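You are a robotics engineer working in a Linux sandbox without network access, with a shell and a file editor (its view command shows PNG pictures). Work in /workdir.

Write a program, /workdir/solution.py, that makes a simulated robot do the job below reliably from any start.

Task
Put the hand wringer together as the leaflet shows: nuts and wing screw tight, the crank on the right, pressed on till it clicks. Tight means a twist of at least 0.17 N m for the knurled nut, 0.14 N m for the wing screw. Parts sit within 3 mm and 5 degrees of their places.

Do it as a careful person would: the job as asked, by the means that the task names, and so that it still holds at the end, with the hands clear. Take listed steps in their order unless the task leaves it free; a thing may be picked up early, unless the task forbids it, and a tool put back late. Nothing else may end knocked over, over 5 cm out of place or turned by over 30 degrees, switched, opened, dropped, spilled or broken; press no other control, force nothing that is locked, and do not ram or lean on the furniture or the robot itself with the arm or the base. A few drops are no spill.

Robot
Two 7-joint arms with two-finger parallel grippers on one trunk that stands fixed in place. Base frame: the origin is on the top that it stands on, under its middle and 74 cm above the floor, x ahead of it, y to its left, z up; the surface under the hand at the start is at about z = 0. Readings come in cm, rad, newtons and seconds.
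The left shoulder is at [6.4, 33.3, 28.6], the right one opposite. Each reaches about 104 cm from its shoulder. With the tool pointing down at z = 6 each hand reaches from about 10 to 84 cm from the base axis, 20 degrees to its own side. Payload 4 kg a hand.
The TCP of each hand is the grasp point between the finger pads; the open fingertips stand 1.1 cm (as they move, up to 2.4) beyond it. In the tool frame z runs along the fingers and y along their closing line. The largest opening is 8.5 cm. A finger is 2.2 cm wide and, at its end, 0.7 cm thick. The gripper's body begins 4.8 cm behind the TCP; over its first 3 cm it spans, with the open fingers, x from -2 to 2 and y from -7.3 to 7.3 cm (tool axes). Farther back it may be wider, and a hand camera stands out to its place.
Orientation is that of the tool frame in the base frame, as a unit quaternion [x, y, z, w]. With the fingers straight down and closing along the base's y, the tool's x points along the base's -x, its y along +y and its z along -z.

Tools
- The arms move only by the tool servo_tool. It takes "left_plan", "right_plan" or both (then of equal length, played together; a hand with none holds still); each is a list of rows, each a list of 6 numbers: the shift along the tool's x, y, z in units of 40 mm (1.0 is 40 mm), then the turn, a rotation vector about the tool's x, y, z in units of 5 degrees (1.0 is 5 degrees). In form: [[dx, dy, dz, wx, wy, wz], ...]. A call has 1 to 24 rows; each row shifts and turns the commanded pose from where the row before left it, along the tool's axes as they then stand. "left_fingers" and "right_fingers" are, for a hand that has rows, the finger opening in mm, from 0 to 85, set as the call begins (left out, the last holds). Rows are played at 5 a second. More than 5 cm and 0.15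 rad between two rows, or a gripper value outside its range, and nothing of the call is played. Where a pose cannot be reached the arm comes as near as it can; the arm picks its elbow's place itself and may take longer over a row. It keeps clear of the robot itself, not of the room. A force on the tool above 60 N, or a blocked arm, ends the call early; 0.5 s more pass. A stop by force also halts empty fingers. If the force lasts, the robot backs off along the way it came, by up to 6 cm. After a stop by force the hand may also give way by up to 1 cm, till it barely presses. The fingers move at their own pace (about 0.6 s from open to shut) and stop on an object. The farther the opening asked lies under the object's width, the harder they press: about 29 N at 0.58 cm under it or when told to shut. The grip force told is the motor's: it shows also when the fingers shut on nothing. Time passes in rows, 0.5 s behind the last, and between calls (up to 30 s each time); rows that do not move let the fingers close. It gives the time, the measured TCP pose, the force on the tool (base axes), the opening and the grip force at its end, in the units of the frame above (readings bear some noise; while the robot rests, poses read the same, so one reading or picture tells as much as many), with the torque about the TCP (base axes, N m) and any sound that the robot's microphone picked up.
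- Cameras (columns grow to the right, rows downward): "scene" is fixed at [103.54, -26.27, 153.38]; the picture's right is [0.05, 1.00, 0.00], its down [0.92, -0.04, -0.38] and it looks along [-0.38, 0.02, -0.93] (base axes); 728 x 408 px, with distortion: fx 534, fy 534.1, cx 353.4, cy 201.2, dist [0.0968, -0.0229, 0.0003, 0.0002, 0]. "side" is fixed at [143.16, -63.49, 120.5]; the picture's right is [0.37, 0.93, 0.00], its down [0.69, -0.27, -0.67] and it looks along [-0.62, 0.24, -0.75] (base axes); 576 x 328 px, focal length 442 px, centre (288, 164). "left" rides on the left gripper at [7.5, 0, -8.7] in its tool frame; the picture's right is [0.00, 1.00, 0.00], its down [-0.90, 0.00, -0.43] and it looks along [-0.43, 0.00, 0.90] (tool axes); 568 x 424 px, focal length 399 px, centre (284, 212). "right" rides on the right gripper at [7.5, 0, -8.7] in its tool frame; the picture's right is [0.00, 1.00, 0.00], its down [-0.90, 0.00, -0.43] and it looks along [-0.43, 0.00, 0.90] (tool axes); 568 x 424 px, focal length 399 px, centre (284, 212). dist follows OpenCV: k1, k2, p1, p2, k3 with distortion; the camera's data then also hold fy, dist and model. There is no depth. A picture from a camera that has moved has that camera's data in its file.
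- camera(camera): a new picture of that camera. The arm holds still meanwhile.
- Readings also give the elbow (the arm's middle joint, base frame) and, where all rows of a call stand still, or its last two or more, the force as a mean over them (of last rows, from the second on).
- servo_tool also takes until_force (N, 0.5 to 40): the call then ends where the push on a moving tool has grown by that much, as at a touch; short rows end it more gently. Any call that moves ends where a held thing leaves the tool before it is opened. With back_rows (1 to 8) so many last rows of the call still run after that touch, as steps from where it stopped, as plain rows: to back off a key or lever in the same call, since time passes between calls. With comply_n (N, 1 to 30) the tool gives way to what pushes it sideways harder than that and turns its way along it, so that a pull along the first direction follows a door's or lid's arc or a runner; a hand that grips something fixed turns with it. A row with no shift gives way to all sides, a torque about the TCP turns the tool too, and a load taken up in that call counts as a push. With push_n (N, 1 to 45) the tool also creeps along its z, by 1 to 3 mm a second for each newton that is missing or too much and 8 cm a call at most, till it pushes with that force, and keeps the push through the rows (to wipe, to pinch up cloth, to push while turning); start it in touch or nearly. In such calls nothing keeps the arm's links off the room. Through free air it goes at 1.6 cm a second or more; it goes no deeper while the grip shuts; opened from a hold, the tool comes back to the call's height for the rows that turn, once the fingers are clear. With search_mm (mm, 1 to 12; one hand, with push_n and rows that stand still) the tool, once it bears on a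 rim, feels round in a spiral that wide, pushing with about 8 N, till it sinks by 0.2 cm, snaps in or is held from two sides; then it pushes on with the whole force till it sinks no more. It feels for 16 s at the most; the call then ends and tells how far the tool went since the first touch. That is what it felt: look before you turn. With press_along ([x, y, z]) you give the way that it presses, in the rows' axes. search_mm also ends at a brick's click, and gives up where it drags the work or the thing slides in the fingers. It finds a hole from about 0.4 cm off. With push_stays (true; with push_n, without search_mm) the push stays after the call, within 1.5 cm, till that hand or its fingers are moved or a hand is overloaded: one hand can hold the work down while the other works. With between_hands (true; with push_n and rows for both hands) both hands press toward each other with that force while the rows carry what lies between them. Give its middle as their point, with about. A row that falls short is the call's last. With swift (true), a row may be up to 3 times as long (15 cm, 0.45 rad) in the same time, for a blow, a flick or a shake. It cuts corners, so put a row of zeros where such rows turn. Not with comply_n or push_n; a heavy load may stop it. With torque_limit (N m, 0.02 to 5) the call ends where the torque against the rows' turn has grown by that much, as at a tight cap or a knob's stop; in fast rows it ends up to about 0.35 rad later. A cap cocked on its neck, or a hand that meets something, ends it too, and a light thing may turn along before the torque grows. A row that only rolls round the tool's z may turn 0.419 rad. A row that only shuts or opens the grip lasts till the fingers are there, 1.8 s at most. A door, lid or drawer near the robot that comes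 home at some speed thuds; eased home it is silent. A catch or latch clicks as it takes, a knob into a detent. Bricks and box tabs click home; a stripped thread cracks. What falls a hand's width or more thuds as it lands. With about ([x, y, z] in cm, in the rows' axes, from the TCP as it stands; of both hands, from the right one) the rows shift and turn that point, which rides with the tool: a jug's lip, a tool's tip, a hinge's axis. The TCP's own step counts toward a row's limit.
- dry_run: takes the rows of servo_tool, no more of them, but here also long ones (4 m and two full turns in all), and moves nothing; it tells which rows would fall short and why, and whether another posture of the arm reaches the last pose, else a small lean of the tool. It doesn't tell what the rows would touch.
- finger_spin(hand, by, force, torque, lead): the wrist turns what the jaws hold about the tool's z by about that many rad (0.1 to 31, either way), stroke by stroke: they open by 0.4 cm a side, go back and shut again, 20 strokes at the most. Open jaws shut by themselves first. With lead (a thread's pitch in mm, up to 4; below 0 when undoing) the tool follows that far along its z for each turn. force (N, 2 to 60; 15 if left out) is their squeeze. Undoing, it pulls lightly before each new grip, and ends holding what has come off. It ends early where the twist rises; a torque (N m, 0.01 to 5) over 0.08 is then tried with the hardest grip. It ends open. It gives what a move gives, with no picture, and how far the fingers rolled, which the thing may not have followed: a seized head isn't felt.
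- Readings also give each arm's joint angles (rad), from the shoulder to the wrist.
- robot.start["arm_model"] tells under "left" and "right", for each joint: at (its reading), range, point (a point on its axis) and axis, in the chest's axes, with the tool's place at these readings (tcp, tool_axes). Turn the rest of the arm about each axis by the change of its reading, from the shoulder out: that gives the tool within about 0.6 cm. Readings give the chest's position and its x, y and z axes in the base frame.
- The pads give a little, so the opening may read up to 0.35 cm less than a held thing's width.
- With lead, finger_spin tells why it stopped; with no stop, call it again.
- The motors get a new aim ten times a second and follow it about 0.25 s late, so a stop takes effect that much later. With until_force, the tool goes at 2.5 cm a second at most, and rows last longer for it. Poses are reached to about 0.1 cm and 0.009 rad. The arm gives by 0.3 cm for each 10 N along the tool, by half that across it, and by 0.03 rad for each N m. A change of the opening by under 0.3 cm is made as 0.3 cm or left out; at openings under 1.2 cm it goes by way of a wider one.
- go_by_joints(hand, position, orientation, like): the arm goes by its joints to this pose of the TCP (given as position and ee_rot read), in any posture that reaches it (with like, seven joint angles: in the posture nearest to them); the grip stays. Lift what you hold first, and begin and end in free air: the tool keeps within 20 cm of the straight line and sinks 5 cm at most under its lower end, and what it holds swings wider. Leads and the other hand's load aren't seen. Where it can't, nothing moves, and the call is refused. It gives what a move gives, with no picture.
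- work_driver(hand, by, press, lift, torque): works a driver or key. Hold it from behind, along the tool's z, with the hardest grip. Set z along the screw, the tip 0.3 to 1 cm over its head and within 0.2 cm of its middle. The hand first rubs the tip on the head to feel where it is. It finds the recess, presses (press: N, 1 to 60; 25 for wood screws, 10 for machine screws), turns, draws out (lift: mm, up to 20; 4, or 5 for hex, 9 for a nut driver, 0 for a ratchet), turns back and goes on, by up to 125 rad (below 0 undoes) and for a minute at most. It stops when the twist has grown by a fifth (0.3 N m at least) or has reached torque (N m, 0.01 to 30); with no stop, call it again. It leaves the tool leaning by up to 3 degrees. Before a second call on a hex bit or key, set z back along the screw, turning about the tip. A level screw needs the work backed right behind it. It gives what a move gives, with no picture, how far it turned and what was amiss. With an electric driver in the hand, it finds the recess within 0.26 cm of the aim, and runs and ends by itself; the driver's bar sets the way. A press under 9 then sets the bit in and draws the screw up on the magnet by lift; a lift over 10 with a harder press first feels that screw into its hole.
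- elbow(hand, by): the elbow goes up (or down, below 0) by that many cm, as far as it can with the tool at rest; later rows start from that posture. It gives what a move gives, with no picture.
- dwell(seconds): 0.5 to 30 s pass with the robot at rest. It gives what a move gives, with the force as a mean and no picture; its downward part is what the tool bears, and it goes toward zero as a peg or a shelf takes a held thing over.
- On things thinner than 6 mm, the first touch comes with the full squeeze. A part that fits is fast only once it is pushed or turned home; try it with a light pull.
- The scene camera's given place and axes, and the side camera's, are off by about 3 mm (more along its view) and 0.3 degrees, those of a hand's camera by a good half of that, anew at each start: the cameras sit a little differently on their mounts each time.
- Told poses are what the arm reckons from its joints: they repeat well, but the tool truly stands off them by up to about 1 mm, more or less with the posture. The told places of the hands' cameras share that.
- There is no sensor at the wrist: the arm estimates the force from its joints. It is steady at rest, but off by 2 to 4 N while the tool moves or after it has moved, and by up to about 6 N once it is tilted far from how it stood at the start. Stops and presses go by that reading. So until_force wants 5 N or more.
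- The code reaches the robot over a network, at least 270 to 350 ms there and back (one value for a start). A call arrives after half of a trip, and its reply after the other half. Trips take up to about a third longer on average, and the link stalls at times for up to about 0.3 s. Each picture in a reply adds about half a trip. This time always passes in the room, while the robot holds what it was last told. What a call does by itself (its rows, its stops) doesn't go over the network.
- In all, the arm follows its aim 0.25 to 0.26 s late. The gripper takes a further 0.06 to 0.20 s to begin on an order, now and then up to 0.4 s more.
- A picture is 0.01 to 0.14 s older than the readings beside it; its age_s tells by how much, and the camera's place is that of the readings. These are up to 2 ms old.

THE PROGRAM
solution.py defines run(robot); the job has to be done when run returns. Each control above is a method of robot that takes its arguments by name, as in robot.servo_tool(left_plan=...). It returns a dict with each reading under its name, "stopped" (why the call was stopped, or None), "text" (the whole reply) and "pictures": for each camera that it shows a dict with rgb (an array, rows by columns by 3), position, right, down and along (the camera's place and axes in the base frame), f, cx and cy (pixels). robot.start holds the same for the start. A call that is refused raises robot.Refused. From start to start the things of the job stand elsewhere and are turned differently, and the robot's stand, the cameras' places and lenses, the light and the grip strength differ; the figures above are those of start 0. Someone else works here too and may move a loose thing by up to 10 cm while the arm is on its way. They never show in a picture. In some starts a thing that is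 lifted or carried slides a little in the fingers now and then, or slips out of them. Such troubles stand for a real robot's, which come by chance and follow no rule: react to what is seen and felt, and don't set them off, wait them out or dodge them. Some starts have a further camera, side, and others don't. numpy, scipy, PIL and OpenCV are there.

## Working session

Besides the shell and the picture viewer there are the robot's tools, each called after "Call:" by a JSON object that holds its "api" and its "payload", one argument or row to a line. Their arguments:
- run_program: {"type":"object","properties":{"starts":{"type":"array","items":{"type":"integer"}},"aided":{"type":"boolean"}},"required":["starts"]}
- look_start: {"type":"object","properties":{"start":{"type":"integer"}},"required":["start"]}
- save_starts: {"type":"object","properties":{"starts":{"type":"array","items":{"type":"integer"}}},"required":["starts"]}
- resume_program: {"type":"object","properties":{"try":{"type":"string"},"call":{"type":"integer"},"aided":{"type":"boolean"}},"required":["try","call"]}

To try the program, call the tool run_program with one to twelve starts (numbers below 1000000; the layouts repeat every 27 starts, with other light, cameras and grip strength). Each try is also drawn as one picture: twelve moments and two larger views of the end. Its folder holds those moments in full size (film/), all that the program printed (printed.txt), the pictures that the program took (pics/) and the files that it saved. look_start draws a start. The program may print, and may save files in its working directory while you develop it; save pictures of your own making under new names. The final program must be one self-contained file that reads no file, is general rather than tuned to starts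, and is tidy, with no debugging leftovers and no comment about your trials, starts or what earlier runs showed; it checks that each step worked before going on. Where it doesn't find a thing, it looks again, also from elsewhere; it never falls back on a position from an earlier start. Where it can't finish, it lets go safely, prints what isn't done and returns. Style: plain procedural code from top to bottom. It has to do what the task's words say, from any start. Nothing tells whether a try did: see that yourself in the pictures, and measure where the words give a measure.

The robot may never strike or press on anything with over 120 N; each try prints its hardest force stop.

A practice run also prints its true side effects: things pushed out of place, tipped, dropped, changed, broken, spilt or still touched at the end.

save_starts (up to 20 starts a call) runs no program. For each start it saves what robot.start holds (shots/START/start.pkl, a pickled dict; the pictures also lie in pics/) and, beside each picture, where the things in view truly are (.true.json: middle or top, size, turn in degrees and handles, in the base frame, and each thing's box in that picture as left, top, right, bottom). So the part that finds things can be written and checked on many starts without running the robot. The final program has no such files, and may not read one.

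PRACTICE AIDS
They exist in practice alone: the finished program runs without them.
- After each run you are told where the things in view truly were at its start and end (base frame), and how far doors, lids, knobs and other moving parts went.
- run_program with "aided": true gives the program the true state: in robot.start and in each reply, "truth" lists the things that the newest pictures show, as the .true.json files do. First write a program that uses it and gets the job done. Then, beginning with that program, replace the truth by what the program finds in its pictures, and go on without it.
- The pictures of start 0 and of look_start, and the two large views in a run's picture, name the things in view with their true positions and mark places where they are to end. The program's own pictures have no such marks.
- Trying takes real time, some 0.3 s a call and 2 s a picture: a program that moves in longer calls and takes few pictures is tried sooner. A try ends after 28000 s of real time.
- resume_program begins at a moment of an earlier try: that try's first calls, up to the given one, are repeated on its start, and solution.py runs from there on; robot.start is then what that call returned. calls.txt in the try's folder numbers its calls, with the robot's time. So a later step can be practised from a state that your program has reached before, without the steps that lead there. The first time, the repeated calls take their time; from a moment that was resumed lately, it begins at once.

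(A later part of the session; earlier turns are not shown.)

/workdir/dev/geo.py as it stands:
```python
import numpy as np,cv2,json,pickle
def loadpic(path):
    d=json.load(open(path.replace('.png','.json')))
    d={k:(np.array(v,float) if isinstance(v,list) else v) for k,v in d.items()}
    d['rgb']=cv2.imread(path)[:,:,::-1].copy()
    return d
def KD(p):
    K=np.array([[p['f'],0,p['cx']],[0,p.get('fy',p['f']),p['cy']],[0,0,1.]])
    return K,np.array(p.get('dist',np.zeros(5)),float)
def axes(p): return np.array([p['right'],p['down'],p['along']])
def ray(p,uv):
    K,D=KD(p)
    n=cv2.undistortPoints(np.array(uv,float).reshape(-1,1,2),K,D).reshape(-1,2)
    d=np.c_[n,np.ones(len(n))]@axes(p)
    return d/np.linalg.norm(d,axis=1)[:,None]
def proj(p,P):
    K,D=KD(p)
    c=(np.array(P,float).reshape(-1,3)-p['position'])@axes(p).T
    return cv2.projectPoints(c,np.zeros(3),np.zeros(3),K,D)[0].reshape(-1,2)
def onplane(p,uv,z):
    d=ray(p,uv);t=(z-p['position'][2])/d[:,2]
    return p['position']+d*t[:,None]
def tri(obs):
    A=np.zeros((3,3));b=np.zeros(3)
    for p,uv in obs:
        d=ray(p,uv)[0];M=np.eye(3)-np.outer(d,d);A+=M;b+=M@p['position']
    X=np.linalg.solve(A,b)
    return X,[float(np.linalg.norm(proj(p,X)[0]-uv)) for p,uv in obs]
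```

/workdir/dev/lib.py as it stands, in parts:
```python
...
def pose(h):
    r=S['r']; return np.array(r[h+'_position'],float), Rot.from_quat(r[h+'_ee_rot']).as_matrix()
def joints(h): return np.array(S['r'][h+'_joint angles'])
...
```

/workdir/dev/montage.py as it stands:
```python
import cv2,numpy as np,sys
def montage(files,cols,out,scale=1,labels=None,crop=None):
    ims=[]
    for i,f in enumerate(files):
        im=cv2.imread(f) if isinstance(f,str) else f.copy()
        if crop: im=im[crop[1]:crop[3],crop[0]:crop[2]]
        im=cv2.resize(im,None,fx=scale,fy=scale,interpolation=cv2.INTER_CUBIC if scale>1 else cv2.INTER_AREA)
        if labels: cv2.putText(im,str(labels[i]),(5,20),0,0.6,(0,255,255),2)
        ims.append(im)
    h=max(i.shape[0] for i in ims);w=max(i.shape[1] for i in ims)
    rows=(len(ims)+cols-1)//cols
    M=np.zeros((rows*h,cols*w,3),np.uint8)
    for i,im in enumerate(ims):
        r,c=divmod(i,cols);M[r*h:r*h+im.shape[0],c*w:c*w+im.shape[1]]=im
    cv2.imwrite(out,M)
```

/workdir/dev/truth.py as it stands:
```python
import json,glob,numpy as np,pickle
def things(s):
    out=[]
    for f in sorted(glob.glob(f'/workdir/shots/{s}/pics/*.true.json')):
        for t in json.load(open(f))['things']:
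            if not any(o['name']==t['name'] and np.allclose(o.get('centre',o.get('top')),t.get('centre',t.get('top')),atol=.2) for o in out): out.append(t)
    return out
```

View /workdir/v/a.png

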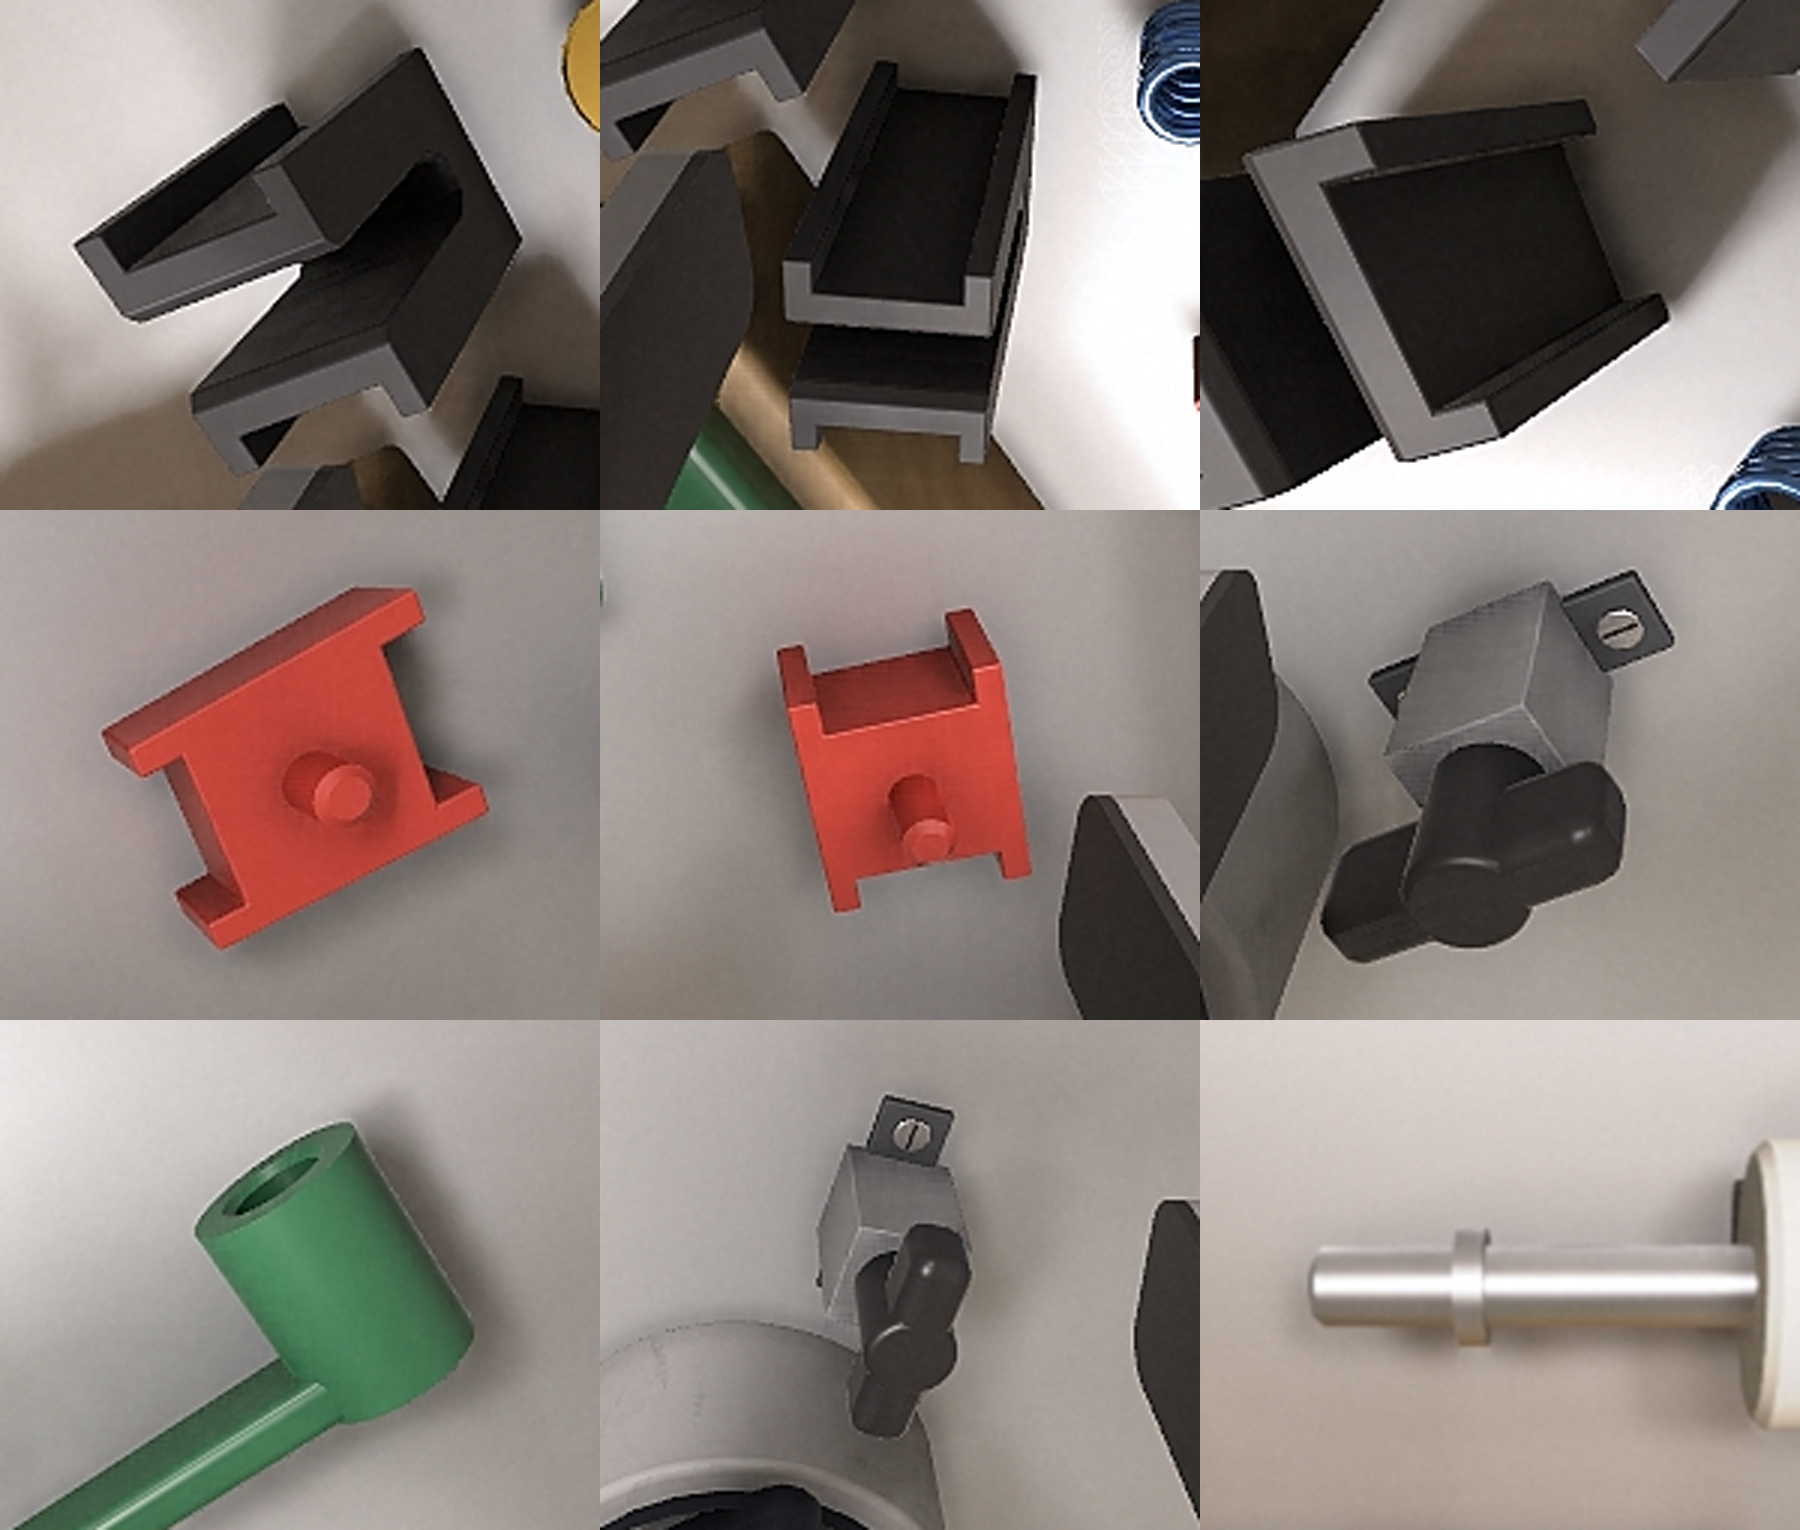

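```bash
cd /workdir
cat > dev/vis.py <<'E'
import numpy as np, cv2
from scipy.spatial import ConvexHull
from scipy.spatial.transform import Rotation as Rot

def unit(v):
    v=np.asarray(v,float); return v/np.linalg.norm(v,axis=-1,keepdims=True)
def pose(p=(0,0,0),R=None):
    T=np.eye(4);T[:3,3]=p
    if R is not None:T[:3,:3]=R
    return T
def turn(x=0,y=0,z=0): return pose(R=Rot.from_rotvec(np.radians([x,y,z])).as_matrix())
def shift(x=0,y=0,z=0): return pose((x,y,z))
def inv(T): return pose(-T[:3,:3].T@T[:3,3],T[:3,:3].T)
def apply(T,P): return np.asarray(P,float)@T[:3,:3].T+T[:3,3]
def twist(v): return pose(v[:3],Rot.from_rotvec(v[3:]).as_matrix())

def box(xs,ys,zs): return np.array([[x,y,z] for x in xs for y in ys for z in zs],float)
def rod(profile,x=0,y=0,sides=24):
    a=(np.arange(sides)+.5)*2*np.pi/sides
    return np.concatenate([np.c_[x+r*np.cos(a),y+r*np.sin(a),np.full(sides,z)] for r,z in profile])
def along_x(V): return V[:,[2,0,1]]
def mirrored(solids,axes='xy'):
    for k in axes: solids=solids+[V*np.where(np.arange(3)=='xy'.index(k),-1,1) for V in solids]
    return solids

def shape(solids,holes=(),spacing=.25):
    """holes: (x,y,z,r) rims on faces that look up"""
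    planes=[];E=[]
    for i,V in enumerate(solids):
        H=ConvexHull(V);eq=H.equations
        planes.append(np.unique(eq.round(5),axis=0))
        for f in range(len(eq)):
            for k,g in enumerate(H.neighbors[f]):
                if g>f and eq[f,:3]@eq[g,:3]<.9995:
                    a,b=np.delete(H.simplices[f],k)
                    n=max(1,int(round(np.linalg.norm(V[a]-V[b])/spacing)))
                    for t in (np.arange(n)+.5)/n: E.append((i,a,b,t,*eq[f,:3],*eq[g,:3]))
    solids=list(solids)
    for x,y,z,r in holes:
        solids.append(rod([(r,z)],x,y,12))
        for a in range(12):
            o=unit(np.array([x,y,z])-(solids[-1][a]+solids[-1][(a+1)%12])/2)
            E.append((len(solids)-1,a,(a+1)%12,.5,0,0,1,0,0,1))
    E=np.array(E);off=np.r_[0,np.cumsum([len(V) for V in solids])];V=np.concatenate(solids)
    ia=(off[E[:,0].astype(int)]+E[:,1]).astype(int);ib=(off[E[:,0].astype(int)]+E[:,2]).astype(int);t=E[:,3:4]
    P=V[ia]*(1-t)+V[ib]*t;N1=E[:,4:7];N2=E[:,7:10]
    c=(N1*N2).sum(1)[:,None]
    keep=np.ones(len(P),bool)
    for A,B in((N1,N2),(N2,N1)):
        tang=A-c*B;tang/=np.linalg.norm(tang,axis=1,keepdims=True)+1e-9
        for Q in (P+.03*tang-.004*B,P+.03*A):
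            for pl in planes: keep&=(Q@pl[:,:3].T+pl[:,3]).max(1)>0
    crease=(c[:,0]<.8)|(c[:,0]>.9999)
    return dict(planes=planes,solids=solids[:len(planes)],P=P[keep],T=unit(V[ib]-V[ia])[keep],N1=N1[keep],N2=N2[keep],crease=crease[keep],ia=ia[keep],ib=ib[keep],t=t[keep])

def hidden(P,eye,planes,slack=.08):
    D=eye-P;L=np.linalg.norm(D,axis=1);out=np.zeros(len(P),bool)
    for pl in planes:
        s=P@pl[:,:3].T+pl[:,3]+.01;k=D@pl[:,:3].T
        t=-s/np.where(np.abs(k)<1e-9,1e-9,k)
        lo=np.where(k<0,t,-np.inf).max(1);hi=np.where(k>=0,t,np.inf).min(1)
        out|=np.maximum(lo,slack/L)<np.minimum(hi,1)
    return out

def project(view,P):
    c=apply(inv(view['T']),P);z=np.maximum(c[...,2:],.1)
    return c[...,:2]/z*view['f']+view['c']

def visible(view,sh,T,others=()):
    eye=apply(inv(T),view['T'][:3,3]);D=unit(eye-sh['P'])
    a=(D*sh['N1']).sum(1);b=(D*sh['N2']).sum(1)
    idx=np.flatnonzero((a*b<0)|(sh['crease']&(a>0)&(b>0)))
    uv=project(view,apply(T,sh['P'][idx]));h,w=view['rgb'].shape[:2]
    idx=idx[(uv[:,0]>4)&(uv[:,0]<w-5)&(uv[:,1]>4)&(uv[:,1]<h-5)]
    idx=idx[~hidden(sh['P'][idx],eye,sh['planes'])]
    for s2,T2 in others:
        idx=idx[~hidden(apply(inv(T2)@T,sh['P'][idx]),apply(inv(T2),view['T'][:3,3]),s2['planes'])]
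    return idx

def normals(view,sh,T,idx):
    P=sh['P'][idx];uv=project(view,apply(T,P))
    t=unit(project(view,apply(T,P+.01*sh['T'][idx]))-uv+1e-9)
    return uv,np.c_[t[:,1],-t[:,0]]

def find_edges(view,uv,n,reach):
    if 'smooth' not in view: view['smooth']=cv2.GaussianBlur(view['rgb'].astype(np.float32),(0,0),.7)
    s=np.arange(-reach-1.5,reach+1.6,.5);t=np.c_[-n[:,1],n[:,0]];prof=0
    for k in(-1.5,0,1.5):
        q=(uv[:,None]+k*t[:,None]+s[None,:,None]*n[:,None]).astype(np.float32)
        prof=prof+cv2.remap(view['smooth'],q,None,cv2.INTER_LINEAR,borderMode=cv2.BORDER_REPLICATE)/3
    g=np.linalg.norm(prof[:,2:]-prof[:,:-2],axis=2);s=s[2:-2]
    m=g[:,1:-1];peak=(m>g[:,:-2])&(m>=g[:,2:])
    score=np.where(peak,m/(m+15)*np.exp(-.5*(s/reach)**2),0);k=score.argmax(1);i=np.arange(len(uv))
    a,b,c=g[i,k],g[i,k+1],g[i,k+2]
    d=s[k]+.25*(a-c)/np.minimum(a-2*b+c,-1e-6)
    ok=peak[i,k]&(b>3)
    return np.where(ok,d,0),np.where(ok,b/(b+10),0)

def overlay(view,items,scale=2,others=()):
    im=cv2.resize(view['rgb'][:,:,::-1],None,fx=scale,fy=scale,interpolation=cv2.INTER_CUBIC)
    for sh,T in items:
        idx=visible(view,sh,T,[o for o in list(items)+list(others) if o[1] is not T])
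        for u in project(view,apply(T,sh['P'][idx])):
            cv2.circle(im,tuple(((u+.5)*scale*8-4).astype(int)),8,(255,0,255),-1,cv2.LINE_AA,3)
    return im

MOUNT=pose((7.5,0,-8.7),Rot.from_matrix(np.array([[0,1,0],[-0.9026,0,-0.4304],[-0.4304,0,0.9026]]).T).as_matrix())
def load(path):
    import geo
    p=geo.loadpic(path)
    T=pose(p['position'],Rot.from_matrix(np.array([p['right'],p['down'],p['along']]).T).as_matrix())
    return dict(rgb=p['rgb'],T=T,told=T.copy(),f=p['f'],c=np.array([p['cx'],p['cy']])-.5,name=path,hand='left' if 'left' in path else 'right')
E
cat > dev/models.py <<'E'
from vis import *
G={}
def frame(p):
    g=type('g',(),p)
    post=np.r_[box((g.pu0,g.pu1),(g.pv0,g.pv1),(g.plz,g.pz-g.pch)),box((g.pu0+g.pcu,g.pu1-g.pcu),(g.pv0+g.pcv,g.pv1),(g.pz,))]
    foot=np.r_[box((g.pu0,g.pu1),(g.pv1,g.fv),(g.plz,)),box((g.pu0,g.pu1),(g.pv1,g.pv1+.01),(g.fz,))]
    q=mirrored([post,foot,box((g.lu0,g.lu1),(g.lv0,g.lv1),(g.plz,g.lz)),rod([(g.cr,g.plz),(g.cr,g.cz)],g.cu,g.cv),rod([(g.nr,g.cz),(g.nr,g.nz-.15),(g.nr-.12,g.nz)],g.cu,g.cv),rod([(.72,g.plz),(.72,g.bz)],g.bu,g.bv,6)])
    q+=mirrored([box((g.pu0,g.pu1),(-g.pv0,g.pv0),(g.plz,g.sz)),box((g.eu0,g.pu0),(-g.ev,g.ev),(g.plz,g.lz))],'x')
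    q+=[rod([(g.sr,g.pz),(g.sr,g.tz-.1),(g.sr-.1,g.tz)],s*g.su,s*g.sv) for s in(1,-1)]
    return q+[box((-g.wu,g.wu),(-g.wv,g.wv),(0,g.wz)),box((-g.plu,g.plu),(-g.plv,g.plv),(g.wz,g.plz))],[]
G['frame']=(frame,dict(pu0=11.95,pu1=14.05,pv0=1.3,pv1=3.1,plz=4.8,pz=20.3,pch=.4,pcu=.05,pcv=.3,fv=4.2,fz=8.,lu0=3.2,lu1=4.8,lv0=3.,lv1=3.4,lz=5.6,cr=.55,cz=9.9,cu=7.5,cv=6.25,nr=.28,nz=11.2,bz=5.4,bu=13.5,bv=5.8,sz=6.6,eu0=11.2,ev=1.,sr=.35,tz=22.6,su=13.,sv=2.2,wu=16.,wv=8.,wz=4.2,plu=15.2,plv=7.4))
def bearing(p):
    g=type('g',(),p)
    wall=np.array([[x,y,z] for x in(-g.u,g.u) for y,z in((g.s0,g.sz),(g.v0,g.sz),(g.v0,g.h),(g.s1,g.h))])
    return [box((-g.u,g.u),(-g.v0,g.v0),(0,g.sz))]+mirrored([wall],'y')+mirrored([box((g.u0,g.u),(g.v0,g.v1),(0,g.h))]),[]
G['bearing']=(bearing,dict(u=1.45,u0=1.12,v0=1.25,v1=1.8,h=5.65,sz=1.6,s0=.45,s1=.75))
def block(p):
    g=type('g',(),p)
    return [box((-g.u,g.u),(-g.v0,g.v0),(0,g.h)),rod([(g.r,g.h),(g.r,g.t-.12),(g.r-.1,g.t)])]+mirrored([box((g.u0,g.u),(g.v0,g.v1),(0,g.h))]),[]
G['block']=(block,dict(u=1.45,u0=1.12,v0=1.25,v1=1.8,h=1.8,r=.35,t=3.))
def spring(p): return [rod([(p['r'],0),(p['r'],p['h'])])],[]
G['spring']=(spring,dict(r=.8,h=2.2))
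G['pad']=(spring,dict(r=1.2,h=1.0))
def nut(p): return [rod([(p['r0'],0),(p['r0'],p['z'])]),rod([(p['r'],p['z']),(p['r'],p['h'])])],[(0,0,p['h'],p['b'])]
G['nut']=(nut,dict(r0=.9,z=.5,r=1.25,h=1.6,b=.33))
def crank(p):
    g=type('g',(),p)
    # x: bore axis, from the mouth outward; y: toward the handle
    return [along_x(rod([(g.r,0),(g.r,g.l)])),box((g.a0,g.a1),(0,g.al),(-g.aw,g.aw)),along_x(rod([(g.h0,g.a1),(g.h1,g.hm),(g.h2,g.hl-.25),(g.h2-.25,g.hl)],g.arm,0))],[]
G['crank']=(crank,dict(r=1.,l=2.6,a0=2.0,a1=2.6,al=7.1,aw=.6,arm=6.5,h0=.65,h1=.95,h2=.93,hm=5.,hl=7.3))
def wing(p):
    g=type('g',(),p)
    w=np.array([[x*s,y,z] for s in(1,-1) for y in(-g.t,g.t) for x,z in((g.w,g.z0),(g.w,g.z1))])
    return [rod([(g.r,0),(g.r,g.h)]),w],[]
G['wing']=(wing,dict(r=.8,h=2.6,t=.45,w=2.2,z0=1.0,z1=2.5))
def holder(p): return [box((-p['a'],p['a']),(-p['a'],p['a']),(0,p['h']))],[]
G['holder']=(holder,dict(a=1.1,h=3.5))
def roller(p):
    g=type('g',(),p)
    return [along_x(rod([(g.r-.1,-g.l),(g.r,.1-g.l),(g.r,g.l-.1),(g.r-.1,g.l)],sides=32)),along_x(rod([(g.s,-g.e0),(g.s,g.e1)]))]+([along_x(rod([(g.cr,g.c0),(g.cr,g.c1)]))] if 'cr' in p else []),[]
G['long']=(roller,dict(r=1.8,l=11.3,s=.5,e0=14.8,e1=16.8,cr=.7,c0=14.7,c1=15.1))
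G['short']=(roller,dict(r=1.8,l=11.3,s=.5,e0=14.8,e1=14.8))
def board(p): return [box((-p['l'],p['l']),(-p['w'],p['w']),(0,p['h']))],[(s*p['u'],0,p['h'],p['r']) for s in(1,-1)]
G['board']=(board,dict(l=10.,w=2.6,h=1.1,u=7.5,r=.35))
def topbar(p):
    g=type('g',(),p)
    end=np.r_[box((g.u0,),(-g.w0,g.w0),(0,g.h)),box((g.u1,g.l),(-g.w1,g.w1),(0,g.h))]
    return [box((-g.u0,g.u0),(-g.w0,g.w0),(0,g.h)),rod([(g.r,g.h),(g.r,g.t)])]+mirrored([end],'x'),[(0,0,g.t,g.b)]+[(s*g.su,s*g.sv,g.h,g.sr) for s in(1,-1)]
G['topbar']=(topbar,dict(u0=9.3,u1=11.,l=14.5,w0=1.7,w1=3.1,h=1.2,r=1.1,t=2.,b=.45,su=13.,sv=2.2,sr=.4))
def bar(p):
    g=type('g',(),p)
    return [box((-g.l,g.l),(-g.w0,g.w0),(0,g.h)),box((-g.u,g.u),(-g.w1,g.w1),(0,g.h)),rod([(g.r,g.h),(g.r,g.t)])],[]
G['bar']=(bar,dict(l=14.5,w0=1.2,w1=1.7,u=11.5,h=1.,r=.3,t=1.5))
def pan(p):
    g=type('g',(),p)
    return [box((-g.l,g.l),(-g.w,g.w),(0,g.f))]+mirrored([box((-g.l,g.l),(g.w-g.t,g.w),(g.f,g.h))],'y')+mirrored([box((g.l-g.t,g.l),(-g.w,g.w),(g.f,g.h))],'x'),[]
G['pan']=(pan,dict(l=11.,w=2.9,h=1.6,f=.2,t=.2))
def fingers(p):
    g=type('g',(),p)
    return mirrored([box((-g.x,g.x),(g.y,g.y+g.t),(g.z0,g.z1))],'y'),[]
G['fingers']=(fingers,dict(x=1.1,y=4.26,t=.7,z0=-2.6,z1=1.1))
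E
cat > dev/fitgeo.py <<'E'
import sys,glob,pickle,os; sys.path.insert(0,'/workdir/dev')
from models import *
from montage import montage
from scipy.optimize import least_squares
np.set_printoptions(precision=2,suppress=True,linewidth=170)
FMASK=shape(mirrored([box((-1.3,1.3),(4.1,5.6),(-3,1.3)),box((-2.2,2.2),(4.1,7.5),(-6,-1.8))],'y'))
def verts(kind,p):
    s,h=G[kind][0](p);return np.concatenate(s+[rod([(r,z)],x,y,12) for x,y,z,r in h])
def fit(views,objs,cal,fixed=(),reaches=(8,5,3,2,2),dims=True,calib=True):
    """objs: [kind,T,dofs]"""
    kinds=sorted({o[0] for o in objs})
    for reach in reaches:
        sh={k:shape(*G[k][0](G[k][1]),spacing=.4 if k=='frame' else .2) for k in kinds}
        M=[]
        for v in views:
            v['T']=v['told']@twist(cal[v['hand']]);tool=v['told']@inv(MOUNT)
            for j,(k,T,_) in enumerate(objs):
                if k=='fingers':
                    if v is not [w for w in views if w['hand']==v['hand']][0]: continue
                    T=tool;oth=[]
                else: oth=[(FMASK,tool)]+[(sh[o[0]],o[1]) for i,o in enumerate(objs) if i!=j and o[0]!='fingers']
                idx=visible(v,sh[k],T,oth)
                if len(idx)<5: continue
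                uv,n=normals(v,sh[k],T,idx);d,w=find_edges(v,uv,n,reach)
                M.append((v,j,idx,uv+d[:,None]*n,n,w))
        names=[(k,n) for k in kinds for n in G[k][1] if dims and (k,n) not in fixed and k not in fixed]
        hands=sorted({v['hand'] for v in views}) if calib else []
        def unpack(x):
            P={k:dict(G[k][1]) for k in kinds};i=0
            for k,n in names:P[k][n]+=x[i];i+=1
            Ts=[]
            for k,T,dof in objs:
                t=np.zeros(6);t[list(dof)]=x[i:i+len(dof)];i+=len(dof);t[3:]*=.1;Ts.append(T@twist(t))
            C=dict(cal)
            for h in hands:C[h]=cal[h]+x[i:i+6]*[1,1,1,.02,.02,.02];i+=6
            return P,Ts,C
        def res(x):
            P,Ts,C=unpack(x);V={k:verts(k,P[k]) for k in kinds};out=[]
            for v,j,idx,tg,n,w in M:
                k=objs[j][0];s=sh[k];t=s['t'][idx];X=V[k][s['ia'][idx]]*(1-t)+V[k][s['ib'][idx]]*t
                T=v['told']@inv(MOUNT) if k=='fingers' else Ts[j]
                uv=project(dict(v,T=v['told']@twist(C[v['hand']])),apply(T,X))
                out.append(((uv-tg)*n).sum(1)*w)
            return np.concatenate(out+[x*3])
        n=len(names)+sum(len(o[2]) for o in objs)+6*len(hands)
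        r=least_squares(res,np.zeros(n),loss='soft_l1',f_scale=max(.4,reach/6),max_nfev=6)
        P,Ts,C=unpack(r.x)
        for k in kinds:G[k][1].update(P[k])
        for o,T in zip(objs,Ts):o[1]=T
        cal.update(C)
        print(reach,len(r.fun),np.median(np.abs(r.fun)).round(2))
    for v in views: v['T']=v['told']@twist(cal[v['hand']])
    for k in kinds:print(k,' '.join(f'{n}={x:.2f}' for n,x in G[k][1].items()))
    for k,T,_ in objs:print(k,T[:3,3],Rot.from_matrix(T[:3,:3]).as_euler('xyz',degrees=True))
    print({h:np.r_[c[:3],np.degrees(c[3:])] for h,c in cal.items()})
def show(views,objs,out,cols=3,scale=1.2):
    items=[(shape(*G[k][0](G[k][1]),spacing=.3),T) for k,T,_ in objs if k!='fingers']
    montage([overlay(v,items,scale,[(FMASK,v['told']@inv(MOUNT))]) for v in views],cols,out)
def save(objs,cal): pickle.dump(({k:v[1] for k,v in G.items()},objs,cal),open('/workdir/dev/geo.pkl','wb'))
def restore():
    P,objs,cal=pickle.load(open('/workdir/dev/geo.pkl','rb'))
    for k in P:G[k][1].update(P[k])
    return objs,cal
V={int(os.path.basename(f)[:3]):load(f) for f in glob.glob('/workdir/runs/005_start0/pics/*.png') if ('left' in f or 'right' in f) and '000' not in f}
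E
python3 - <<'E'
import sys; sys.path.insert(0,'/workdir/dev')
from fitgeo import *
cal={'left':np.zeros(6),'right':np.zeros(6)}
objs=[['frame',shift(39.53,-31.01)@turn(z=135.1),(0,1,5)]]
vs=[V[i] for i in(70,75,80,84,89,94,99,104,61,63,57)]
fit(vs,objs,cal,dims=False,reaches=(10,6,4))
fit(vs,objs,cal,reaches=(5,4,3,2,2))
save(objs,cal)
show([V[i] for i in(70,84,94,63)],objs,'v/a.png',2,1.7)
E
```

```text
10 8112 1.02
6 8028 0.74
4 8009 0.64
frame pu0=11.95 pu1=14.05 pv0=1.30 pv1=3.10 plz=4.80 pz=20.30 pch=0.40 pcu=0.05 pcv=0.30 fv=4.20 fz=8.00 lu0=3.20 lu1=4.80 lv0=3.00 lv1=3.40 lz=5.60 cr=0.55 cz=9.90 cu=7.50 cv=6.25 nr=0.28 nz=11.20 bz=5.40 bu=13.50 bv=5.80 sz=6.60 eu0=11.20 ev=1.00 sr=0.35 tz=22.60 su=13.00 sv=2.20 wu=16.00 wv=8.00 wz=4.20 plu=15.20 plv=7.40
frame [ 39.56 -31.15   0.  ] [  0.     0.   134.96]
{'left': array([ 0.28,  0.  ,  0.12,  0.02, -0.09,  0.34]), 'right': array([ 0.16,  0.01,  0.46,  0.11, -0.14,  0.1 ])}
5 8025 0.44
4 8174 0.38
3 8177 0.34
2 8213 0.28
2 8113 0.28
frame pu0=12.05 pu1=13.97 pv0=1.32 pv1=3.07 plz=5.11 pz=20.31 pch=0.48 pcu=-0.02 pcv=0.23 fv=4.22 fz=8.68 lu0=3.06 lu1=4.96 lv0=3.08 lv1=3.41 lz=5.80 cr=0.60 cz=9.97 cu=7.51 cv=6.20 nr=0.30 nz=11.34 bz=5.77 bu=13.49 bv=5.80 sz=5.83 eu0=11.18 ev=1.18 sr=0.30 tz=22.60 su=13.00 sv=2.23 wu=15.97 wv=7.98 wz=4.09 plu=15.19 plv=7.37
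frame [ 39.57 -31.16   0.  ] [  0.     0.   134.97]
{'left': array([ 0.32, -0.01,  0.16, -0.  , -0.15,  0.39]), 'right': array([ 0.14, -0.07,  0.48, -0.07, -0.07,  0.14])}
```

View /workdir/v/a.png

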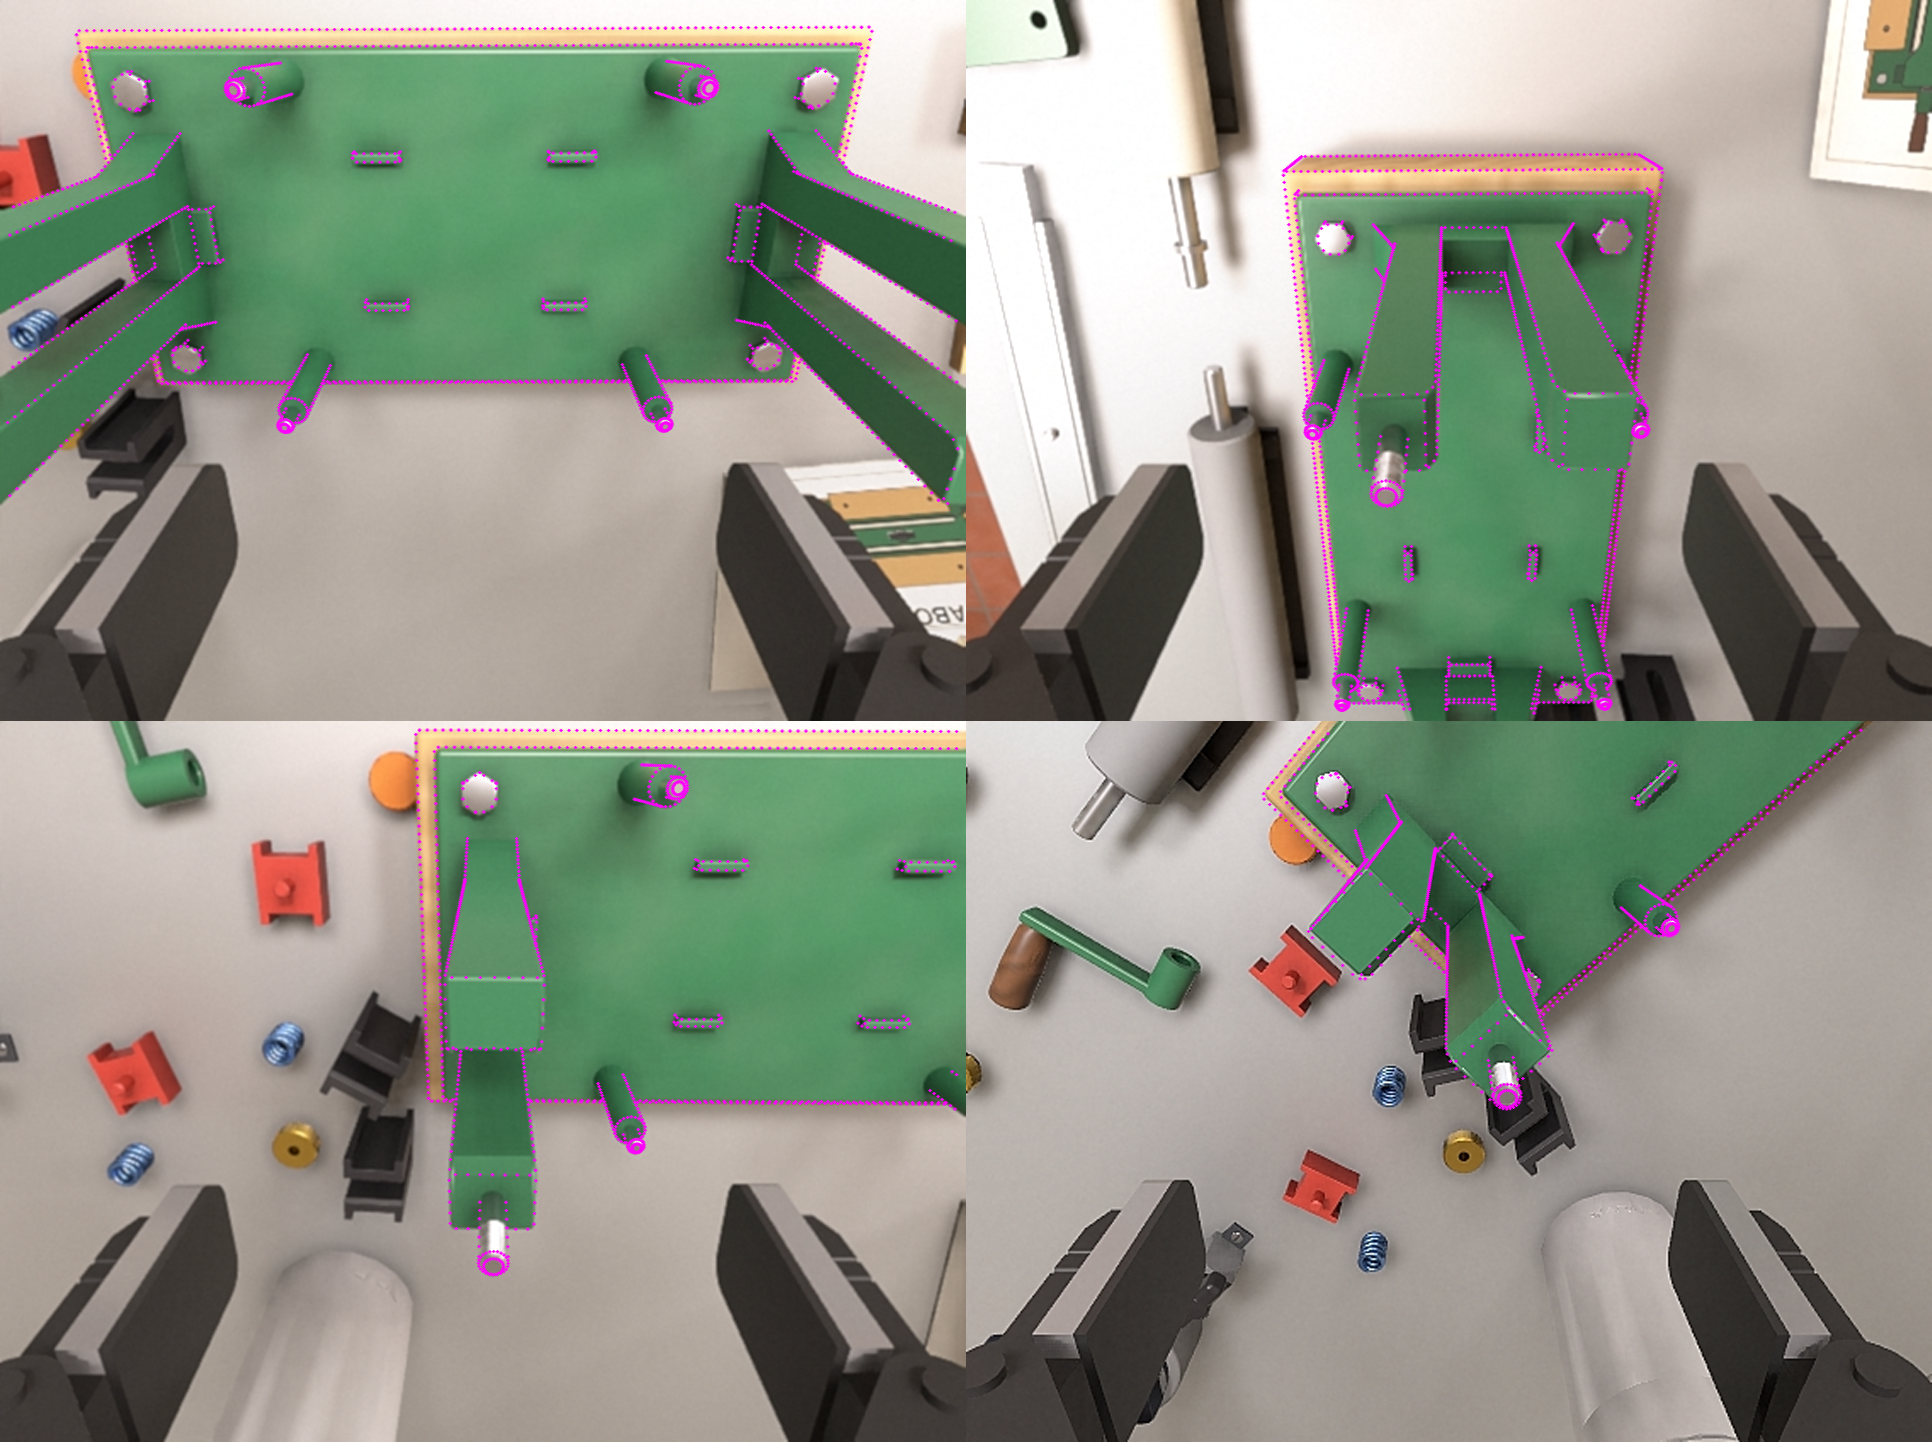

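```bash
cd /workdir; python3 - <<'E'
import sys; sys.path.insert(0,'/workdir/dev')
from fitgeo import *
import geo
objs,cal=restore()
for v in V.values(): v['T']=v['told']@twist(cal[v['hand']])
def tri(*obs):
    A=np.zeros((3,3));b=np.zeros(3)
    for i,uv in obs:
        v=V[i];d=unit(v['T'][:3,:3]@np.r_[(np.array(uv)-v['c'])/v['f'],1]);M=np.eye(3)-np.outer(d,d);A+=M;b+=M@v['T'][:3,3]
    return np.linalg.solve(A,b)
def onz(i,uv,z):
    v=V[i];d=v['T'][:3,:3]@np.r_[(np.array(uv)-v['c'])/v['f'],1];return v['T'][:3,3]+d*(z-v['T'][2,3])/d[2]
mouth=onz(18,(250+275/3,65+165/3),1);print('mouth',mouth, onz(57,((1661-1449)/.85,(878-720)/.85),1))
print('handle root',onz(13,((1211-966)/.85,253/.85),1),'end',onz(13,((1318-966)/.85,239/.85),1))
print('wing top',tri((35,(115+270/3,250+395/3)),(27,(235+310/3,210+335/3))))
print('holder corner',onz(35,(115+350/3,250+75/3),0),onz(27,(235+250/3,210+128/3),0),onz(27,(235+350/3,210+150/3),0),tri((35,(115+325/3,250+195/3)),(27,(235+262/3,210+210/3))))
print('wing end',tri((35,(115+382/3,250+322/3)),(27,(235+328/3,210+248/3))))
E
```

```text
mouth [25.68 -8.12  1.  ] [25.87 -8.3   1.  ]
handle root [27.38 -1.09  1.  ] end [23.48  1.77  1.  ]
wing top [ 5.91 -7.13  5.29]
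holder corner [ 7.41 -7.15  0.  ] [ 7.3 -7.1  0. ] [ 5.69 -8.74  0.  ] [ 7.35 -7.12  3.03]
wing end [ 7.24 -8.22  4.91]
```

```bash
cd /workdir; python3 - <<'E'
import sys; sys.path.insert(0,'/workdir/dev')
from fitgeo import *
objs,cal=restore()
G['frame'][1].update(sz=7.3)
G['holder'][1].update(a=1.1,h=3.0);G['wing'][1].update(h=2.3,z0=1.,z1=2.2,r=.75,t=.4)
P=(0,1,5)
def at(x,y,a,z=0): return shift(x,y,z)@turn(z=a)
objs+=[['bearing',at(22.1,-22.1,104),P],['bearing',at(17.7,-26.6,131),P],['block',at(25.1,-14.1,134),P],['block',at(11.4,-14.4,150),P],['spring',at(18.4,-18.8,0),(0,1)],['spring',at(6.5,-17.4,0),(0,1)],['pad',at(31.7,-14.6,0),(0,1)],['nut',at(14.1,-23.1,0),(0,1)],['nut',at(19.1,5.8,0),(0,1)],
['crank',at(25.75,-8.2,144,1)@turn(x=180),(0,1,2,3,4,5)],['holder',at(5.8,-7.15,135),P],['wing',at(5.85,-7.15,140,3),P],['long',at(67.3,-40.2,135,2.2)@shift(-1),(0,1,2,5)],['short',at(42.6,-15.4,135,2.2),(0,1,2,5)],
['board',at(67.7,-50,138),P],['board',at(61.5,-60.3,144),P],['topbar',at(79.4,-40.2,140),P],['bar',at(56.9,-15.7,131),P],['pan',at(29.6,10.6,131),P],['fingers',np.eye(4),()]]
vs=list(V.values())+[load('runs/005_start0/pics/000_left.png'),load('runs/005_start0/pics/000_right.png')]
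fit(vs,objs,cal,dims=False,reaches=(8,5),calib=False)
fit(vs,objs,cal,reaches=(6,5,4,3,2,2))
save(objs,cal)
show([V[i] for i in(4,13,35,50,113,122)],objs,'v/a.png',3,1.15)
E
```

```text
8 38024 0.8
5 38233 0.64
bar l=14.50 w0=1.20 w1=1.70 u=11.50 h=1.00 r=0.30 t=1.50
bearing u=1.45 u0=1.12 v0=1.25 v1=1.80 h=5.65 sz=1.60 s0=0.45 s1=0.75
block u=1.45 u0=1.12 v0=1.25 v1=1.80 h=1.80 r=0.35 t=3.00
board l=10.00 w=2.60 h=1.10 u=7.50 r=0.35
crank r=1.00 l=2.60 a0=2.00 a1=2.60 al=7.10 aw=0.60 arm=6.50 h0=0.65 h1=0.95 h2=0.93 hm=5.00 hl=7.30
fingers x=1.10 y=4.26 t=0.70 z0=-2.60 z1=1.10
frame pu0=12.05 pu1=13.97 pv0=1.32 pv1=3.07 plz=5.11 pz=20.31 pch=0.48 pcu=-0.02 pcv=0.23 fv=4.22 fz=8.68 lu0=3.06 lu1=4.96 lv0=3.08 lv1=3.41 lz=5.80 cr=0.60 cz=9.97 cu=7.51 cv=6.20 nr=0.30 nz=11.34 bz=5.77 bu=13.49 bv=5.80 sz=7.30 eu0=11.18 ev=1.18 sr=0.30 tz=22.60 su=13.00 sv=2.23 wu=15.97 wv=7.98 wz=4.09 plu=15.19 plv=7.37
holder a=1.10 h=3.00
long r=1.80 l=11.30 s=0.50 e0=14.80 e1=16.80 cr=0.70 c0=14.70 c1=15.10
nut r0=0.90 z=0.50 r=1.25 h=1.60 b=0.33
pad r=1.20 h=1.00
pan l=11.00 w=2.90 h=1.60 f=0.20 t=0.20
short r=1.80 l=11.30 s=0.50 e0=14.80 e1=14.80
spring r=0.80 h=2.20
topbar u0=9.30 u1=11.00 l=14.50 w0=1.70 w1=3.10 h=1.20 r=1.10 t=2.00 b=0.45 su=13.00 sv=2.20 sr=0.40
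wing r=0.75 h=2.30 t=0.40 w=2.20 z0=1.00 z1=2.20
frame [ 39.57 -31.16   0.  ] [  0.     0.   134.94]
bearing [ 22.1  -22.12   0.  ] [  0.     0.   103.97]
bearing [ 17.67 -26.47   0.  ] [  0.     0.   131.34]
block [ 25.14 -14.12   0.  ] [  0.    0.  133.4]
block [ 11.51 -14.37   0.  ] [  0.     0.   149.75]
spring [ 18.42 -18.84   0.  ] [0. 0. 0.]
spring [  6.57 -17.3    0.  ] [0. 0. 0.]
pad [ 31.75 -14.58   0.  ] [0. 0. 0.]
nut [ 14.09 -23.05   0.  ] [0. 0. 0.]
nut [19.25  5.81  0.  ] [0. 0. 0.]
crank [25.82 -8.1   0.63] [178.89  -2.26 144.68]
holder [ 5.87 -7.07  0.  ] [  0.     0.   134.48]
wing [ 5.9  -7.05  3.  ] [  0.     0.   135.93]
long [ 67.98 -40.95   1.96] [  0.     0.   134.92]
short [ 42.57 -15.5    1.97] [  0.     0.   134.91]
board [ 67.62 -50.     0.  ] [  0.    0.  138.1]
board [ 61.46 -60.34   0.  ] [  0.     0.   143.38]
topbar [ 79.22 -40.41   0.  ] [  0.     0.   139.17]
bar [ 56.84 -15.8    0.  ] [  0.     0.   130.95]
pan [29.41 10.55  0.  ] [  0.     0.   131.45]
fingers [0. 0. 0.] [0. 0. 0.]
{'left': array([ 0.32, -0.01,  0.16, -0.  , -0.15,  0.39]), 'right': array([ 0.14, -0.07,  0.48, -0.07, -0.07,  0.14])}
6 38408 0.48
5 38529 0.43
4 39108 0.4
3 39814 0.38
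2 39745 0.34
2 39478 0.34
bar l=14.47 w0=1.14 w1=1.61 u=11.91 h=0.78 r=0.21 t=1.26
bearing u=1.45 u0=1.06 v0=1.24 v1=1.79 h=5.53 sz=1.31 s0=0.52 s1=0.58
block u=1.46 u0=1.06 v0=1.26 v1=1.79 h=1.68 r=0.35 t=2.89
board l=10.06 w=2.60 h=0.97 u=7.50 r=0.35
crank r=0.98 l=2.61 a0=2.00 a1=2.57 al=7.55 aw=0.61 arm=6.82 h0=0.76 h1=0.96 h2=0.98 hm=4.68 hl=7.50
fingers x=1.23 y=4.35 t=0.48 z0=-2.59 z1=1.40
frame pu0=12.03 pu1=13.98 pv0=1.32 pv1=3.07 plz=5.36 pz=20.39 pch=0.47 pcu=-0.00 pcv=0.24 fv=4.17 fz=8.76 lu0=3.08 lu1=5.02 lv0=3.11 lv1=3.18 lz=5.74 cr=0.59 cz=10.06 cu=7.51 cv=6.21 nr=0.30 nz=11.43 bz=5.90 bu=13.49 bv=5.80 sz=7.78 eu0=11.25 ev=1.18 sr=0.30 tz=22.65 su=13.00 sv=2.25 wu=15.94 wv=7.97 wz=4.17 plu=15.14 plv=7.35
holder a=1.18 h=3.06
long r=1.80 l=11.36 s=0.49 e0=14.71 e1=16.73 cr=0.73 c0=14.67 c1=15.00
nut r0=0.92 z=0.49 r=1.23 h=1.42 b=0.33
pad r=1.19 h=0.81
pan l=10.85 w=2.73 h=1.42 f=0.08 t=-0.01
short r=1.80 l=11.36 s=0.49 e0=14.76 e1=14.75
spring r=0.85 h=2.00
topbar u0=9.60 u1=11.50 l=14.56 w0=1.68 w1=3.08 h=1.09 r=1.10 t=1.88 b=0.45 su=13.00 sv=2.20 sr=0.40
wing r=0.86 h=2.24 t=0.54 w=2.08 z0=0.94 z1=2.11
frame [ 39.59 -31.16   0.  ] [  0.     0.   134.85]
bearing [ 22.19 -22.14   0.  ] [  0.     0.   104.32]
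bearing [ 17.72 -26.54   0.  ] [  0.     0.   131.32]
block [ 25.16 -14.11   0.  ] [  0.     0.   134.14]
block [ 11.48 -14.38   0.  ] [  0.     0.   149.81]
spring [ 18.48 -18.84   0.  ] [0. 0. 0.]
spring [  6.53 -17.34   0.  ] [0. 0. 0.]
pad [ 31.78 -14.59   0.  ] [0. 0. 0.]
nut [ 14.13 -23.12   0.  ] [0. 0. 0.]
nut [19.2   5.87  0.  ] [0. 0. 0.]
crank [25.83 -8.18  0.89] [-179.83   -0.38  145.76]
holder [ 5.73 -7.03  0.  ] [  0.     0.   134.13]
wing [ 5.76 -7.03  3.  ] [  0.     0.   135.98]
long [ 68.01 -40.96   2.04] [  0.     0.   134.88]
short [ 42.6  -15.46   2.09] [  0.     0.   134.77]
board [ 67.65 -50.13   0.  ] [  0.     0.   137.86]
board [ 61.46 -60.41   0.  ] [  0.     0.   143.32]
topbar [ 79.33 -40.42   0.  ] [  0.     0.   139.17]
bar [ 56.85 -15.78   0.  ] [  0.     0.   130.88]
pan [29.47 10.64  0.  ] [  0.     0.   131.39]
fingers [0. 0. 0.] [0. 0. 0.]
{'left': array([ 0.22, -0.02, -0.04, -0.07, -0.02,  0.1 ]), 'right': array([ 0.14, -0.11,  0.38, -0.24, -0.07,  0.29])}
```

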